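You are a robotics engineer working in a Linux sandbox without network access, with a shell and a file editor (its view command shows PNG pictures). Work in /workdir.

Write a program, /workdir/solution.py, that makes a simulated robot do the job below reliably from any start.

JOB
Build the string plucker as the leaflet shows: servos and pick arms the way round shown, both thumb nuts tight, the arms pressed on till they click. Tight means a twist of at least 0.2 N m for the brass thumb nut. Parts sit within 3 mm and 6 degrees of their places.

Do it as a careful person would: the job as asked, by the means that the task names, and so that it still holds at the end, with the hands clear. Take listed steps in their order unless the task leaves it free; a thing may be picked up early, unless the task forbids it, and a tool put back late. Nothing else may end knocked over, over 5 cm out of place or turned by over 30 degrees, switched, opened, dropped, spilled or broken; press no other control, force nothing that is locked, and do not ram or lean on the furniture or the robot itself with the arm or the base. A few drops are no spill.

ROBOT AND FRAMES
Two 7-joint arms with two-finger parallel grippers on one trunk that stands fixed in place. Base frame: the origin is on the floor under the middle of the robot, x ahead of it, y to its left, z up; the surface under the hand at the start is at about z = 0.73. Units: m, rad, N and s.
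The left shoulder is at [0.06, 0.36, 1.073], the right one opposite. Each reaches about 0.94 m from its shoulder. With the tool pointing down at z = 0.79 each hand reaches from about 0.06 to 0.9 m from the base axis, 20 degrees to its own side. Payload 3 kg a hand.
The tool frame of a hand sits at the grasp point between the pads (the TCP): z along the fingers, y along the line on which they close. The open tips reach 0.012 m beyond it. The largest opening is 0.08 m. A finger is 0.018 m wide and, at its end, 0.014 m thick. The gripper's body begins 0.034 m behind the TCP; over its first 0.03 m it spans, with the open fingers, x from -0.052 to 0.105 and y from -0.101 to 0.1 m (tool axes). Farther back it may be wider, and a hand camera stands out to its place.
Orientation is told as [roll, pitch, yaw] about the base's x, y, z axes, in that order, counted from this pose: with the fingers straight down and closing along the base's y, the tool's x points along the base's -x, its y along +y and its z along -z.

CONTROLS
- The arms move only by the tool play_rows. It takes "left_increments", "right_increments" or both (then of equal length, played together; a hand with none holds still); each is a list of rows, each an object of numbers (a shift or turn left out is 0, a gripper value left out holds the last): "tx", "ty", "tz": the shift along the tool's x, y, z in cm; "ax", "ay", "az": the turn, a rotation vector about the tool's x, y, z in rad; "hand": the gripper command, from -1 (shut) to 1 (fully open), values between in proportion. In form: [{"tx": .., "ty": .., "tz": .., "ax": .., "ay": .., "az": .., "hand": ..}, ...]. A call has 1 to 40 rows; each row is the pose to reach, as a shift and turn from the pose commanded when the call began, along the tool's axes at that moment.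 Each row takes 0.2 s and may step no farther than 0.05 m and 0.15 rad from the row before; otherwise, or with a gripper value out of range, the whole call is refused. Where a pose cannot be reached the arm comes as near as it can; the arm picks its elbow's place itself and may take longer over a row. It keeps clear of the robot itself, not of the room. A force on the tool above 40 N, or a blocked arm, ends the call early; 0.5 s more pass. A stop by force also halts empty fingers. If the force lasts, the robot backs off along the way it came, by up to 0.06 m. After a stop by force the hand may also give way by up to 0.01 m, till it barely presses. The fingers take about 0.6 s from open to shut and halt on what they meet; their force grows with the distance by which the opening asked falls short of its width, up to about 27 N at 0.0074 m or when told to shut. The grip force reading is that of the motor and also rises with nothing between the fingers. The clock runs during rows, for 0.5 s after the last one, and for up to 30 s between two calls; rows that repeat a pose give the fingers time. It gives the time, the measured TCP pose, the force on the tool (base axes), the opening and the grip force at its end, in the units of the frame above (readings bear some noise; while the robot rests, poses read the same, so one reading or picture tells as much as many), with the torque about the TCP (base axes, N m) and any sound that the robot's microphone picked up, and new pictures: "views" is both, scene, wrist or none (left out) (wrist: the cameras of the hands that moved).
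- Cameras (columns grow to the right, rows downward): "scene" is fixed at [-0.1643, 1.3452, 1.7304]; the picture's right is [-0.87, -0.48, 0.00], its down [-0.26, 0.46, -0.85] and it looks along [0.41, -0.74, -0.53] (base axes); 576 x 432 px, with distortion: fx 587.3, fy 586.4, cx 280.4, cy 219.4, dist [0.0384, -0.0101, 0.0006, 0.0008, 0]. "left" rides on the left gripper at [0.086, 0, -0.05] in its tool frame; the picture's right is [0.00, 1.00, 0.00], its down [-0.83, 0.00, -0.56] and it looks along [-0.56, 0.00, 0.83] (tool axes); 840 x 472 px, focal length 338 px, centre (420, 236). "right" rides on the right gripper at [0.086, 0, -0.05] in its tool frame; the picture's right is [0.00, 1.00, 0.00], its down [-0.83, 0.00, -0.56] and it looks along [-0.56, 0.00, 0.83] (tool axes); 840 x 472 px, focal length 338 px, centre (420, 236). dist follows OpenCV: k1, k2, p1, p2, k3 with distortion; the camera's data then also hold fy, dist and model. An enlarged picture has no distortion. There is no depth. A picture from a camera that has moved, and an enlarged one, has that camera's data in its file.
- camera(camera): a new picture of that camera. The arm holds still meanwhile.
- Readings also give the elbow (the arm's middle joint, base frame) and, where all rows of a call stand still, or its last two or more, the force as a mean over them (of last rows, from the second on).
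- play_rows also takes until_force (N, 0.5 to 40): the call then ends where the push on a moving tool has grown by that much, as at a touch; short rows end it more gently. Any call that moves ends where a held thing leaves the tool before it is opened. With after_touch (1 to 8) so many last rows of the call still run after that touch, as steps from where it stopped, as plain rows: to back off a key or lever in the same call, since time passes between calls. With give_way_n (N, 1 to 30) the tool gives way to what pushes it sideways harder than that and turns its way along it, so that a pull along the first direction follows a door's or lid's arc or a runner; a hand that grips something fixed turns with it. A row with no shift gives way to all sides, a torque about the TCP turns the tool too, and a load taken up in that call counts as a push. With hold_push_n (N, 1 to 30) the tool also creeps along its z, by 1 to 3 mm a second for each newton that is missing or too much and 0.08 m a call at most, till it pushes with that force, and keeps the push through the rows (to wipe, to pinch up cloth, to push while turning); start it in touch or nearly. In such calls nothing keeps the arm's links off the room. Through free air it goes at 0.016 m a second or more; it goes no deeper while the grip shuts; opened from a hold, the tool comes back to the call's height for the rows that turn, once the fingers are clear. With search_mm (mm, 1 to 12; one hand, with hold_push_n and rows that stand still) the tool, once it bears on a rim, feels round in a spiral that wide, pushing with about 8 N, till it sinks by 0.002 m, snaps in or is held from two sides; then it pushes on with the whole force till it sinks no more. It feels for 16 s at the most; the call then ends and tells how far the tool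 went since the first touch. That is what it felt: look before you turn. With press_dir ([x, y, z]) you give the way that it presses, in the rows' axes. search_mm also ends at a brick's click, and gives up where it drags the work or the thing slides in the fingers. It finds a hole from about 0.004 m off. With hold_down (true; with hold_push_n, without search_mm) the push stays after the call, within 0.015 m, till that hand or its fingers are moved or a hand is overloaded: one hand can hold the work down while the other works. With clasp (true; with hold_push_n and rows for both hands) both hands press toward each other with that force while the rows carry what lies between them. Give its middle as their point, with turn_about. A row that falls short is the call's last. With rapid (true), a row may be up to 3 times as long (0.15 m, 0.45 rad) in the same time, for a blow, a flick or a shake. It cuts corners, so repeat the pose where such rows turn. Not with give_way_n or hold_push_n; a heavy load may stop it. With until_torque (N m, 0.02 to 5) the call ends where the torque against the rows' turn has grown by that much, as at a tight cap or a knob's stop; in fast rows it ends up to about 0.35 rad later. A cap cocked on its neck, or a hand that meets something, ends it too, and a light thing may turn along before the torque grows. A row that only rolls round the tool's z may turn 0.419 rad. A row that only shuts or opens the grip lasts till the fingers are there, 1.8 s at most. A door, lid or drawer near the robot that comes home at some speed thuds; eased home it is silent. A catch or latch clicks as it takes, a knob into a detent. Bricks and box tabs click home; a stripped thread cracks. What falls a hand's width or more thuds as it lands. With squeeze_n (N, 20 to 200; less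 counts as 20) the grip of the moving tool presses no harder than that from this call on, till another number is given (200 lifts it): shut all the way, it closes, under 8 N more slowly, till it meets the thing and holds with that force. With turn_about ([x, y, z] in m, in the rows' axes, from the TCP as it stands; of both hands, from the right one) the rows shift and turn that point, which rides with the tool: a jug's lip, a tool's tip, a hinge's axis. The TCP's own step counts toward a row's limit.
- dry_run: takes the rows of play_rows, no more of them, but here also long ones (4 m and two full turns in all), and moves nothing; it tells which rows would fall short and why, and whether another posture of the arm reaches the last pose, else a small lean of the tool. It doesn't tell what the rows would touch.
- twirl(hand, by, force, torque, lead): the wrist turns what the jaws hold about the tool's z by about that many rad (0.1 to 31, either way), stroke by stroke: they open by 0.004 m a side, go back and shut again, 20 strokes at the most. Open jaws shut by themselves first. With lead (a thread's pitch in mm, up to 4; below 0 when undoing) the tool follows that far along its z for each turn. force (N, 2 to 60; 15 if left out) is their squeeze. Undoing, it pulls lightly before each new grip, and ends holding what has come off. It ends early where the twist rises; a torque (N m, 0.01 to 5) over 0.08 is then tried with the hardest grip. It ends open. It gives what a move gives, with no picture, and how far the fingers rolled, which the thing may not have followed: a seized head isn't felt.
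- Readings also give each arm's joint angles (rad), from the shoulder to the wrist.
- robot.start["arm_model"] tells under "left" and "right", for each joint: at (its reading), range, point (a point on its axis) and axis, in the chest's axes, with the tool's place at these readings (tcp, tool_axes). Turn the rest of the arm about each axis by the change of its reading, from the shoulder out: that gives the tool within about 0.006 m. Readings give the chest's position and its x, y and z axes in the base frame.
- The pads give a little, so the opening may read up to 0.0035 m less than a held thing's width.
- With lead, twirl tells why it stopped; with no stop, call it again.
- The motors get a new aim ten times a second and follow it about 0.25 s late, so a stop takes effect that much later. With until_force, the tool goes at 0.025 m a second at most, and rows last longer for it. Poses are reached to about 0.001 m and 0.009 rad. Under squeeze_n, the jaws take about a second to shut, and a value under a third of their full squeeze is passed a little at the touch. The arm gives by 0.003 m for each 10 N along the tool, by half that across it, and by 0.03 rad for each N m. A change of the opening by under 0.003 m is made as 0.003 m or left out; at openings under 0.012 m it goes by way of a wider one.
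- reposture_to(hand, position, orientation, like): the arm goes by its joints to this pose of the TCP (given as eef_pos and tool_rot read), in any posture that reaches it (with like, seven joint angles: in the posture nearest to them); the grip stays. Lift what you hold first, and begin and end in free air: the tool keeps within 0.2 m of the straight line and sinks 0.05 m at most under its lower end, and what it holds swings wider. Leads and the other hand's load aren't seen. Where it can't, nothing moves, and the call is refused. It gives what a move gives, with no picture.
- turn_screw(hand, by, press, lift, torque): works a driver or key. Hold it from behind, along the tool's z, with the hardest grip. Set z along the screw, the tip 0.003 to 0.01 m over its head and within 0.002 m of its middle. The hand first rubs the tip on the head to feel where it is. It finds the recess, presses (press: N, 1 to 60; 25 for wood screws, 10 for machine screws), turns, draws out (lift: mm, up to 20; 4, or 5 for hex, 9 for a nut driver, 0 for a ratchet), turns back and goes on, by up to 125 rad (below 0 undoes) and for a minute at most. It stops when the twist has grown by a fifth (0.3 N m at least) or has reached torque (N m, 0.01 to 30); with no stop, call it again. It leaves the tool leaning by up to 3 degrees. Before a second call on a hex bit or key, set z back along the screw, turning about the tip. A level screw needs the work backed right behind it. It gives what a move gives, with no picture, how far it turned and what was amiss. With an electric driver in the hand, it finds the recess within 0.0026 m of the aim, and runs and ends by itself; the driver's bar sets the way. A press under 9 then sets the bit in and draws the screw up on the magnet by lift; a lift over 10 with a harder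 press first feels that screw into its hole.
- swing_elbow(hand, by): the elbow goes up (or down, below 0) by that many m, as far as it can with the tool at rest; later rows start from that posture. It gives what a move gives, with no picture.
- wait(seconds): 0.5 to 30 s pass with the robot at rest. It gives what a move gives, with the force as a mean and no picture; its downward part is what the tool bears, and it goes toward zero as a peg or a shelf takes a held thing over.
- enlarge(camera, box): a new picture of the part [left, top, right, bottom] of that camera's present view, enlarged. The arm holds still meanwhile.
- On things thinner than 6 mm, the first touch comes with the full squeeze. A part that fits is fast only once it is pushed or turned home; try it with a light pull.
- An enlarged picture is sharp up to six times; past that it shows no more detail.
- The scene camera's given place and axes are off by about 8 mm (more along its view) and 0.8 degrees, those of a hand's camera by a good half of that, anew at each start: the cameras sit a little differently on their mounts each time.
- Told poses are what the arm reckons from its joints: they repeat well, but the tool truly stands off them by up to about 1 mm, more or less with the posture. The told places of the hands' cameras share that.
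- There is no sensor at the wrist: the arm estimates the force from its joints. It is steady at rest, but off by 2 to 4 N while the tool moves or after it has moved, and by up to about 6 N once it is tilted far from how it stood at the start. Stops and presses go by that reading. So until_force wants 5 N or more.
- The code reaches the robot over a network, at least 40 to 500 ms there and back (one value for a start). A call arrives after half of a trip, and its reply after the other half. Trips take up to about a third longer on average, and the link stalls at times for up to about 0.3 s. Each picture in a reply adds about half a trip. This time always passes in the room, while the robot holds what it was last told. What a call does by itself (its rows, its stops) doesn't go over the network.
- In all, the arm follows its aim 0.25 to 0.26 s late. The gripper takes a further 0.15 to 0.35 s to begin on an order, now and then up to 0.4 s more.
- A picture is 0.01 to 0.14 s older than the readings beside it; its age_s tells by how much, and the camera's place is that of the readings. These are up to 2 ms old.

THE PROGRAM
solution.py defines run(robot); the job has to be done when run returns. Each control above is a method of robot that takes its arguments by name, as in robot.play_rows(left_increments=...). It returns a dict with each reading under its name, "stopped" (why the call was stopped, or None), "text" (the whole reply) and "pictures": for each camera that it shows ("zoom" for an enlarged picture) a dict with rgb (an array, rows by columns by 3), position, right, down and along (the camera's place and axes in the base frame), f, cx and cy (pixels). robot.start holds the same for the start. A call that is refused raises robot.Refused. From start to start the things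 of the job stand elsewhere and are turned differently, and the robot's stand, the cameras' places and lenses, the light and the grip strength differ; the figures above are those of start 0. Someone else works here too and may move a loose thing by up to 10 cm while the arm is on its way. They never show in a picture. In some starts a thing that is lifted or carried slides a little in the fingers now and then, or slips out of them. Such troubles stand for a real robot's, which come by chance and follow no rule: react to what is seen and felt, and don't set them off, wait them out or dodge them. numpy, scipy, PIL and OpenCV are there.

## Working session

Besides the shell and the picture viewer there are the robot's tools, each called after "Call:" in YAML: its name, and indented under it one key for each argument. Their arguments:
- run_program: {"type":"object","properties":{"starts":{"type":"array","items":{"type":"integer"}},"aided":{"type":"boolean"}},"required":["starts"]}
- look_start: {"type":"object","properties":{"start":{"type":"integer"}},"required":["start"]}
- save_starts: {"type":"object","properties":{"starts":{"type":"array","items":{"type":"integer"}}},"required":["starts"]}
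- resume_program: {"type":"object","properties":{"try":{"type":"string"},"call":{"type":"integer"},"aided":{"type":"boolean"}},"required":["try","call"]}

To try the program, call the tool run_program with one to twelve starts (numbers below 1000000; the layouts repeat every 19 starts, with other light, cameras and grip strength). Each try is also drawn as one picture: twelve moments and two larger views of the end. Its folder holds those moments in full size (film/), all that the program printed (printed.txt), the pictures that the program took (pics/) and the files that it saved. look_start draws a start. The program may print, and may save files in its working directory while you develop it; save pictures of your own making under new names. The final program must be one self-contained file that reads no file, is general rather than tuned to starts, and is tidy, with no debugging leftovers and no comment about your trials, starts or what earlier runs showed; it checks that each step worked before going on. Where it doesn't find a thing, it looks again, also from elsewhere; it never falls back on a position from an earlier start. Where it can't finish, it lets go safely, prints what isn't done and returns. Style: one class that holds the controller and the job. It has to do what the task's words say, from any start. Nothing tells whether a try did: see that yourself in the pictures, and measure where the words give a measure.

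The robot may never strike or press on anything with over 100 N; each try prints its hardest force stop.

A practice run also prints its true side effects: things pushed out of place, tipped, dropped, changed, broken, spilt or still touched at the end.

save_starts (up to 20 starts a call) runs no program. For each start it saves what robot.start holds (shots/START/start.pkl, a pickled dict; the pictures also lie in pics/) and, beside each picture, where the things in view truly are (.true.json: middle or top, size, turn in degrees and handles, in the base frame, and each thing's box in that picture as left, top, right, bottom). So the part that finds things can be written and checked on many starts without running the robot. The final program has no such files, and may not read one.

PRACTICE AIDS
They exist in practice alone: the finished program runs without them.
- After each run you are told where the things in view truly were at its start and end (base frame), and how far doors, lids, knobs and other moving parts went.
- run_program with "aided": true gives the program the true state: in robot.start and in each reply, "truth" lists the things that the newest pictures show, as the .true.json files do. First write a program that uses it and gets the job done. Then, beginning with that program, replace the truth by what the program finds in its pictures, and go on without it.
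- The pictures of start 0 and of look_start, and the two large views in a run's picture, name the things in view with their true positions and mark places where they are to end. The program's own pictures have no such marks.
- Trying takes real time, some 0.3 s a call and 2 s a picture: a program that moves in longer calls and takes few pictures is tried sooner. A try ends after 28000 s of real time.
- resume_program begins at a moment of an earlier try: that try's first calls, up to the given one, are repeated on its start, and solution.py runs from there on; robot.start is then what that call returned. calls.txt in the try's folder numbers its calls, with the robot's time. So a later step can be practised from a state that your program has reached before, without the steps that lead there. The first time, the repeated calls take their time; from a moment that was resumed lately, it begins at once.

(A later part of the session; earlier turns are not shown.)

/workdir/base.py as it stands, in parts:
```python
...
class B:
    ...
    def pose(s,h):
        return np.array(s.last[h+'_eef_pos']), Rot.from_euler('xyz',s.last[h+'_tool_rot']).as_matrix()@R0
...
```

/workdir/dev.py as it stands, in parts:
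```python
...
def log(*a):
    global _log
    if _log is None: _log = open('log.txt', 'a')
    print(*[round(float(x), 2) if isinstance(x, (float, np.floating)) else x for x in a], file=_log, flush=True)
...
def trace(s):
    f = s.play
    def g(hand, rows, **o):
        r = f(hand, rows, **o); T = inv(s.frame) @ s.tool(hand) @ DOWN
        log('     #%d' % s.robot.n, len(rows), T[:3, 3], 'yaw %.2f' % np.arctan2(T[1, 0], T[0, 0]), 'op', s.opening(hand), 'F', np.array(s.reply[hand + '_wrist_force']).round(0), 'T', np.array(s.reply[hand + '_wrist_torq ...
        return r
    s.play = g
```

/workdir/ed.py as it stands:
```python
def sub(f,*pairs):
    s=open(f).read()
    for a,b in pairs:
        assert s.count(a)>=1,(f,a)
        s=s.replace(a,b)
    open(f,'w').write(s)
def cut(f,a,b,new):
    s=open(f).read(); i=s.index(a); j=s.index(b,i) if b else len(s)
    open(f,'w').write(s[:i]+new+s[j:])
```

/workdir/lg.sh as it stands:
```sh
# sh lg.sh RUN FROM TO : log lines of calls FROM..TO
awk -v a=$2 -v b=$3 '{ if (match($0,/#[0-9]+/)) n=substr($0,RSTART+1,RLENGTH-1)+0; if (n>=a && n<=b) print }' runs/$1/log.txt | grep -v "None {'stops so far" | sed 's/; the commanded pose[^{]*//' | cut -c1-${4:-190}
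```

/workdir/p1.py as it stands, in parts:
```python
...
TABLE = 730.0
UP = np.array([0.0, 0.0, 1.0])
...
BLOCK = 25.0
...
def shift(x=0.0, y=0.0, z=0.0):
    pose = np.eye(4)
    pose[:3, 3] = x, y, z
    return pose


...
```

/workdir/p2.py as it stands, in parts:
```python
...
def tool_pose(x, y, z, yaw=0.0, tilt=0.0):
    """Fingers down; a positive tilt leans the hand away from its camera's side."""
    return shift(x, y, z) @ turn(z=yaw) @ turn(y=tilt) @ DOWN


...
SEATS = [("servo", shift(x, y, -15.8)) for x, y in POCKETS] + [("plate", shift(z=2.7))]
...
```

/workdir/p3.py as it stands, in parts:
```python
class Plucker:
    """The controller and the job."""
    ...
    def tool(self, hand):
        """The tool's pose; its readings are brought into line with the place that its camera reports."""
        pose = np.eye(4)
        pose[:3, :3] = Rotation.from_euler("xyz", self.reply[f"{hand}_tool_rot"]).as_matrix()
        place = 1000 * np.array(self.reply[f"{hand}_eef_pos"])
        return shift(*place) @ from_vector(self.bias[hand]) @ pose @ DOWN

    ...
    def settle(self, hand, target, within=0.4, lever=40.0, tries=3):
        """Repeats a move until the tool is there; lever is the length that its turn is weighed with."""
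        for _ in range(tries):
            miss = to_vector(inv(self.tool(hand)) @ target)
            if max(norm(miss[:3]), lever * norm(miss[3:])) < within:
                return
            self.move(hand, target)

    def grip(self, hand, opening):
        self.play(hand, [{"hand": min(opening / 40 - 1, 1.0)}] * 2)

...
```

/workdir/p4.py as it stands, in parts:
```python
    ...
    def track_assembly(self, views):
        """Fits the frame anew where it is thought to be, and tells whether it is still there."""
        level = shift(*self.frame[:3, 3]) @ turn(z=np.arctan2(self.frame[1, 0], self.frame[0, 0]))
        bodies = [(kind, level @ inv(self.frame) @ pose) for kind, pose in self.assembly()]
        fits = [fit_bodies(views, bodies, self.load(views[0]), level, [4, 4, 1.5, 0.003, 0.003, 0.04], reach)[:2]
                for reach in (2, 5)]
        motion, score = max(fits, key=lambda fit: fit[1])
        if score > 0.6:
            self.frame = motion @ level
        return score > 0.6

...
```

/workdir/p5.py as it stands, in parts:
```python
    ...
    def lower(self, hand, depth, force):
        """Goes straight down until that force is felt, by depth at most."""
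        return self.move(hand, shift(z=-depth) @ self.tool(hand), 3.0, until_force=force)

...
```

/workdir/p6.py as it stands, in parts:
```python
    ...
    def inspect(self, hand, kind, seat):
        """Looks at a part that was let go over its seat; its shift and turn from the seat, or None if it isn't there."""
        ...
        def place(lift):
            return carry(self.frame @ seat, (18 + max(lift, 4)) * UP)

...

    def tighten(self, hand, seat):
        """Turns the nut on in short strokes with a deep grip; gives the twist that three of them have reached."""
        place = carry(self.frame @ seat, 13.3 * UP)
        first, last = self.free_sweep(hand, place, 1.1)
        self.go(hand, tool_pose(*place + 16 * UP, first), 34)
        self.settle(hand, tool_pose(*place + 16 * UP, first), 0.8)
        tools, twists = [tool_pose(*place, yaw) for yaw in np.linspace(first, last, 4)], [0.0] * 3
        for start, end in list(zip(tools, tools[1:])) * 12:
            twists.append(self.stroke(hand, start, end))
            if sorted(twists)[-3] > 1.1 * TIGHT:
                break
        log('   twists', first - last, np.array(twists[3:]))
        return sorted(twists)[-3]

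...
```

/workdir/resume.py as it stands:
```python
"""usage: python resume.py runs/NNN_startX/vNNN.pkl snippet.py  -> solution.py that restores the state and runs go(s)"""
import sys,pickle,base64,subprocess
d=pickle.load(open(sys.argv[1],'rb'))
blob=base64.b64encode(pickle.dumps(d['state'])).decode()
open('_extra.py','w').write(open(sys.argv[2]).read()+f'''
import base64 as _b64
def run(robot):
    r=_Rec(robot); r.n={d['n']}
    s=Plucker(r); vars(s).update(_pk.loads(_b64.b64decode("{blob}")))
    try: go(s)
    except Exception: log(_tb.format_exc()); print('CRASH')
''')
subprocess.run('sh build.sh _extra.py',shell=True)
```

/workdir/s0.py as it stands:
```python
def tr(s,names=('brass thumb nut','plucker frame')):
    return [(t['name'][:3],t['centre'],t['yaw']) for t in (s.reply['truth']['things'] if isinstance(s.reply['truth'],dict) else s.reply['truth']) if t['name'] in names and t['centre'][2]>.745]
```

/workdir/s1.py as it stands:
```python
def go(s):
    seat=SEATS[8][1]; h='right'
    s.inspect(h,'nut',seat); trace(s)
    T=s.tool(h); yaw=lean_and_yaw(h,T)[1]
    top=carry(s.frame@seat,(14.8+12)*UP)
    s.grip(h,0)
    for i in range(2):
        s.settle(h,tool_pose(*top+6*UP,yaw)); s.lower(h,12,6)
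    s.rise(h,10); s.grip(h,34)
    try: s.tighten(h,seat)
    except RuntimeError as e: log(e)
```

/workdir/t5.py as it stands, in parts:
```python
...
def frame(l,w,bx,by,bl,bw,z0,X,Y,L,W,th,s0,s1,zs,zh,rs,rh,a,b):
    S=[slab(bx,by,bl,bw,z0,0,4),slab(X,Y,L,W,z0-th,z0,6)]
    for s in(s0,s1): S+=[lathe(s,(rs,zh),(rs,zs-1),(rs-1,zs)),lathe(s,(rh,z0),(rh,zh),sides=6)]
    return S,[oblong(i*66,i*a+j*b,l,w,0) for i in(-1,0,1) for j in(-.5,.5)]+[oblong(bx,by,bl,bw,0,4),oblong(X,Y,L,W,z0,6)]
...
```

View /workdir/v/a.png

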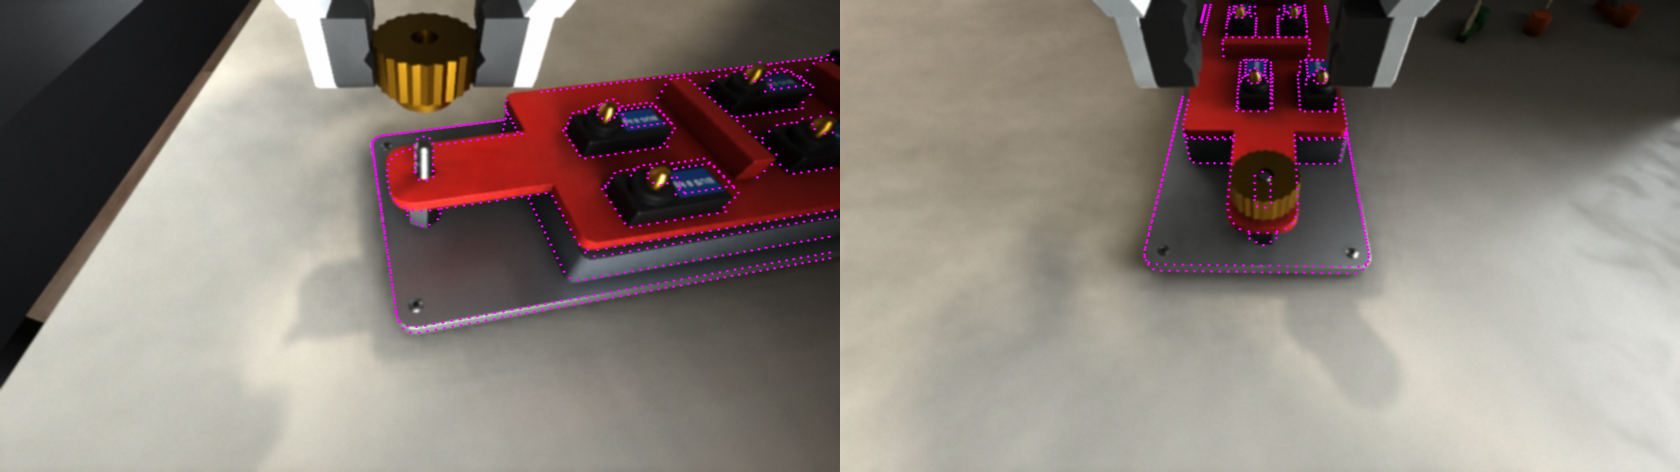

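```bash
cd /workdir && export OPENBLAS_NUM_THREADS=1 && cat > /tmp/e.py <<'E'
from ed import *
sub('p6.py',('''        self.go(hand, tool_pose(*place + 16 * UP, first), 34)
        self.settle(hand, tool_pose(*place + 16 * UP, first), 0.8)
''','''        place[2] = self.feel_top(hand, tool_pose(*place + 20 * UP, first)) - 13
        self.grip(hand, 34)
'''),
('''    def tighten(''','''    def feel_top(self, hand, above):
        """The tool's height when its shut fingertips touch what is just under that pose."""
        self.go(hand, above)
        self.grip(hand, 0)
        for depth in (12, 6):
            self.lower(hand, depth, 6)
        height = self.tool(hand)[2, 3]
        self.settle(hand, above, 0.8)
        return height

    def tighten('''))
sub('p4.py',('level = shift(*self.frame[:3, 3]) @','level = shift(*self.frame[:2, 3], TABLE + BLOCK) @'))
E
python /tmp/e.py; cat s0.py > s1.py; cat >> s1.py <<'E'
def go(s):
    seat=SEATS[7][1]; h='left'
    s.inspect(h,'nut',seat); trace(s)
    st=Plucker.stroke
    def stroke(s,*a):
        r=st(s,*a); rep=s.reply; s.reply={**rep,**s.robot.camera(camera='left')}; log('twist',r,tr(s)); s.reply=rep; return r
    Plucker.stroke=stroke
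    try: s.tighten(h,seat)
    except RuntimeError as e: log(e)
E
python resume.py runs/020_start26/v272.pkl s1.py
```

```text
(no output)
```

Call:
resume_program:
  try: "020_start26"
  call: 272
  aided: true

```text
start 26: the program ran to its end; ended at 680 s after 72 calls; force stops 0; side effects: none; picture: runs/022_start26/film.png
truly, at the start (base frame, m): plucker frame middle [0.496, 0.098, 0.753], turned -168.0 degrees; clamp plate middle [0.742, 0.094, 0.737], turned -90.0 degrees; mini servo middle [0.635, 0.22, 0.749], turned 14.0 degrees; mini servo middle [0.627, 0.32, 0.749], turned 145.0 degrees; mini servo middle [0.454, 0.286, 0.749], turned 144.0 degrees; mini servo middle [0.512, 0.356, 0.749], turned -175.0 degrees; mini servo middle [0.797, 0.332, 0.749], turned 4.0 degrees; mini servo middle [0.683, 0.474, 0.749], turned 140.0 degrees; pick arm middle [0.656, -0.162, 0.743], turned 14.0 degrees; pick arm middle [0.579, -0.314, 0.743], turned 84.0 degrees; pick arm middle [0.627, -0.099, 0.743], turned -22.0 degrees; pick arm middle [0.587, -0.217, 0.743], turned 57.0 degrees; pick arm middle [0.604, -0.044, 0.743], turned 154.0 degrees; pick arm middle [0.743, -0.136, 0.743], turned 91.0 degrees; brass thumb nut middle [0.594, 0.268, 0.737], turned 98.0 degrees; brass thumb nut middle [0.699, -0.21, 0.737], turned -103.0 degrees
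truly, at the end (base frame, m): plucker frame middle [0.496, 0.098, 0.753], turned -168.0 degrees; clamp plate middle [0.497, 0.096, 0.765], turned -168.0 degrees; mini servo middle [0.445, 0.09, 0.758], turned -168.0 degrees; mini servo middle [0.57, 0.138, 0.758], turned -168.0 degrees; mini servo middle [0.514, 0.083, 0.758], turned -168.0 degrees; mini servo middle [0.451, 0.059, 0.758], turned -168.0 degrees; mini servo middle [0.507, 0.114, 0.758], turned -168.0 degrees; mini servo middle [0.576, 0.108, 0.758], turned -168.0 degrees; pick arm middle [0.656, -0.162, 0.743], turned 14.0 degrees; pick arm middle [0.579, -0.314, 0.743], turned 84.0 degrees; pick arm middle [0.627, -0.099, 0.743], turned -22.0 degrees; pick arm middle [0.587, -0.217, 0.743], turned 57.0 degrees; pick arm middle [0.604, -0.044, 0.743], turned 154.0 degrees; pick arm middle [0.743, -0.136, 0.743], turned 91.0 degrees; brass thumb nut middle [0.62, 0.122, 0.769], turned -104.0 degrees; brass thumb nut middle [0.699, -0.21, 0.737], turned -103.0 degrees
```

```bash
cd /workdir; sh lg.sh 022_start26 0 480 200 | head -70
```

```text
  #273 frame [0.89, 0.89] [-0.08 -0.68 -0.16  0.15  0.13 -0.29]
  #273 inspect [0.97, 0.99, 0.98, 0.61, 0.59] [-0.21  0.07  0.69 -0.48 -0.74  0.  ]
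     #274 37 [-112.39    0.19   40.32] yaw -2.84 op 33.8 F [ 0. -1.  3.] T [-0.02  0.07  0.18]
     #275 2 [-112.39    0.19   40.32] yaw -2.84 op 0.0 F [ 0. -1.  3.] T [-0.01  0.07  0.18]
     #276 6 [-112.17   -0.17   34.02] yaw -2.84 op 0.0 F [ 1. -2.  2.] T [0.15 0.19 0.25]
     #277 3 [-112.07   -0.19   34.02] yaw -2.84 op 0.0 F [ 1. -1.  1.] T [0.12 0.23 0.22]
     #278 1 [-112.39    0.7    39.52] yaw -2.84 op 0.0 F [ 2. -1.  2.] T [0.09 0.29 0.03]
     #279 2 [-112.1     0.64   39.32] yaw -2.84 op 34.0 F [ 2. -1.  2.] T [0.09 0.25 0.06]
     #280 2 [-112.2    -0.29   20.62] yaw -2.84 op 34.0 F [ 1. -1.  2.] T [0.13 0.15 0.22]
     #281 2 [-111.84   -0.06   20.62] yaw -2.84 op 25.1 F [ 2. -3.  2.] T [0.09 0.11 0.22]
     #282 5 [-111.63   -0.     20.82] yaw 3.07 op 24.7 F [-3. -1.  3.] T [ 0.23 -0.01  0.13]
     #283 2 [-111.94   -0.04   21.52] yaw 3.07 op 33.6 F [ 0. -1.  3.] T [0.17 0.05 0.07]
   #284 camera None {'taken': ''}
twist 0.06 [('plu', [0.496, 0.098, 0.753], -168.0), ('bra', [0.62, 0.122, 0.769], -99.0)]
     #285 2 [-111.82    0.04   21.42] yaw 3.07 op 24.7 F [ 1. -2.  2.] T [ 0.18 -0.02  0.  ]
     #286 5 [-111.92    0.06   21.42] yaw 2.72 op 25.3 F [ 1. -0.  1.] T [-0.03  0.06  0.29]
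     #287 2 [-111.9     0.16   21.42] yaw 2.72 op 34.2 F [ 0. -0.  1.] T [-0.02  0.04  0.17]
   #288 camera None {'taken': ''}
twist 0.12 [('plu', [0.496, 0.098, 0.753], -168.0), ('bra', [0.62, 0.122, 0.769], -99.0)]
     #289 2 [-111.92    0.06   21.42] yaw 2.72 op 25.3 F [-0. -0.  2.] T [-0.09  0.02  0.17]
     #290 5 [-112.33    0.55   21.12] yaw 2.35 op 25.1 F [ 3. -3.  2.] T [-0.03  0.21  0.38]
     #291 2 [-112.07    0.3    20.52] yaw 2.34 op 34.0 F [ 1. -2.  2.] T [0.1  0.14 0.12]
   #292 camera None {'taken': ''}
twist 0.26 [('plu', [0.496, 0.098, 0.753], -168.0), ('bra', [0.62, 0.122, 0.769], -100.0)]
     #293 12 [-112.47   -0.64   21.32] yaw -2.83 op 34.0 F [ 1. -2.  2.] T [ 0.16 -0.04  0.08]
     #294 2 [-112.51   -0.33   21.22] yaw -2.83 op 24.9 F [ 1. -3.  2.] T [ 0.14 -0.05  0.12]
     #295 5 [-111.23   -0.08   21.12] yaw 3.08 op 24.9 F [-1. -0.  2.] T [ 0.13 -0.18  0.07]
     #296 2 [-111.23   -0.08   21.12] yaw 3.08 op 33.8 F [-0. -0.  2.] T [ 0.19 -0.12  0.1 ]
   #297 camera None {'taken': ''}
twist -0.03 [('plu', [0.496, 0.098, 0.753], -168.0), ('bra', [0.62, 0.122, 0.769], -100.0)]
     #298 2 [-111.23   -0.08   21.12] yaw 3.08 op 24.9 F [ 0. -1.  1.] T [ 0.27 -0.07  0.05]
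     #299 5 [-112.39   -0.25   20.92] yaw 2.71 op 25.3 F [ 0. -0.  2.] T [-0.02  0.03  0.21]
     #300 2 [-112.37   -0.15   20.92] yaw 2.71 op 34.4 F [ 0. -0.  2.] T [-0.03  0.07  0.06]
   #301 camera None {'taken': ''}
twist 0.15 [('plu', [0.496, 0.098, 0.753], -168.0), ('bra', [0.62, 0.122, 0.769], -100.0)]
     #302 2 [-112.39   -0.25   20.92] yaw 2.71 op 25.3 F [0. 0. 3.] T [-0.03  0.09  0.06]
     #303 5 [-112.43    0.07   21.02] yaw 2.35 op 25.1 F [ 0. -2.  1.] T [0.14 0.08 0.26]
     #304 2 [-112.43    0.07   21.02] yaw 2.34 op 34.0 F [-0. -1.  1.] T [0.13 0.07 0.03]
   #305 camera None {'taken': ''}
twist 0.23 [('plu', [0.496, 0.098, 0.753], -168.0), ('bra', [0.62, 0.122, 0.769], -101.0)]
     #306 12 [-111.39    0.15   20.92] yaw -2.84 op 34.0 F [ 0. -1.  2.] T [0.08 0.05 0.09]
     #307 2 [-111.27   -0.28   20.92] yaw -2.84 op 24.9 F [-2.  1.  3.] T [0.04 0.07 0.18]
     #308 5 [-112.41    0.16   20.92] yaw 3.08 op 24.9 F [-1. -0.  1.] T [0.02 0.01 0.08]
     #309 2 [-112.51    0.18   20.92] yaw 3.08 op 33.8 F [-0. -1.  1.] T [0.02 0.02 0.1 ]
   #310 camera None {'taken': ''}
twist -0.02 [('plu', [0.496, 0.098, 0.753], -168.0), ('bra', [0.62, 0.122, 0.769], -101.0)]
     #311 2 [-112.41    0.16   20.92] yaw 3.08 op 24.9 F [-1. -1.  2.] T [ 0.03 -0.02  0.08]
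     #312 5 [-112.76    0.44   20.92] yaw 2.71 op 25.3 F [ 0. -1.  0.] T [-0.14 -0.05  0.13]
     #313 2 [-111.6     0.61   21.02] yaw 2.71 op 34.4 F [ 0. -2.  1.] T [0.14 0.02 0.02]
   #314 camera None {'taken': ''}
twist 0.11 [('plu', [0.496, 0.098, 0.753], -168.0), ('bra', [0.62, 0.122, 0.769], -101.0)]
     #315 2 [-111.84    0.45   21.02] yaw 2.71 op 25.3 F [-1. -1.  2.] T [ 0.1  -0.04  0.03]
     #316 5 [-111.93    0.47   21.02] yaw 2.35 op 25.1 F [-0. -0.  1.] T [-0.07 -0.01  0.21]
     #317 2 [-111.93    0.47   21.02] yaw 2.35 op 34.0 F [ 0. -0.  1.] T [-0.07  0.02  0.01]
   #318 camera None {'taken': ''}
twist 0.2 [('plu', [0.496, 0.098, 0.753], -168.0), ('bra', [0.62, 0.121, 0.769], -102.0)]
     #319 11 [-112.35   -0.05   20.72] yaw -2.84 op 34.0 F [0. 1. 2.] T [-0.2   0.    0.04]
     #320 2 [-111.94   -0.55   20.82] yaw -2.84 op 24.9 F [-1.  1.  2.] T [-0.12  0.07  0.14]
     #321 5 [-112.41   -0.35   20.82] yaw 3.08 op 24.9 F [0. 2. 2.] T [-0.03  0.12  0.17]
     #322 2 [-112.53    0.09   21.22] yaw 3.08 op 33.8 F [0. 0. 1.] T [-0.05  0.06  0.07]
   #323 camera None {'taken': ''}
twist 0.1 [('plu', [0.496, 0.098, 0.753], -168.0), ('bra', [0.62, 0.122, 0.769], -102.0)]
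     #324 2 [-112.53   -0.42   21.12] yaw 3.08 op 24.9 F [0. 2. 1.] T [0.09 0.08 0.05]
     #325 5 [-111.84   -0.06   21.32] yaw 2.72 op 25.3 F [1. 2. 2.] T [0.15 0.07 0.18]
     #326 2 [-111.66    0.31   21.32] yaw 2.71 op 34.4 F [ 0. -0.  2.] T [0.05 0.18 0.13]
   #327 camera None {'taken': ''}
twist 0.05 [('plu', [0.496, 0.098, 0.753], -168.0), ('bra', [0.62, 0.122, 0.769], -103.0)]
     #328 2 [-111.66    0.31   21.42] yaw 2.71 op 25.3 F [ 2. -0.  2.] T [0.09 0.2  0.11]
     #329 5 [-112.09    0.71   21.12] yaw 2.35 op 24.9 F [ 2. -3.  5.] T [0.1  0.17 0.28]
     #330 2 [-111.96    0.37   20.52] yaw 2.35 op 33.8 F [ 1. -1.  3.] T [0.02 0.08 0.07]
```

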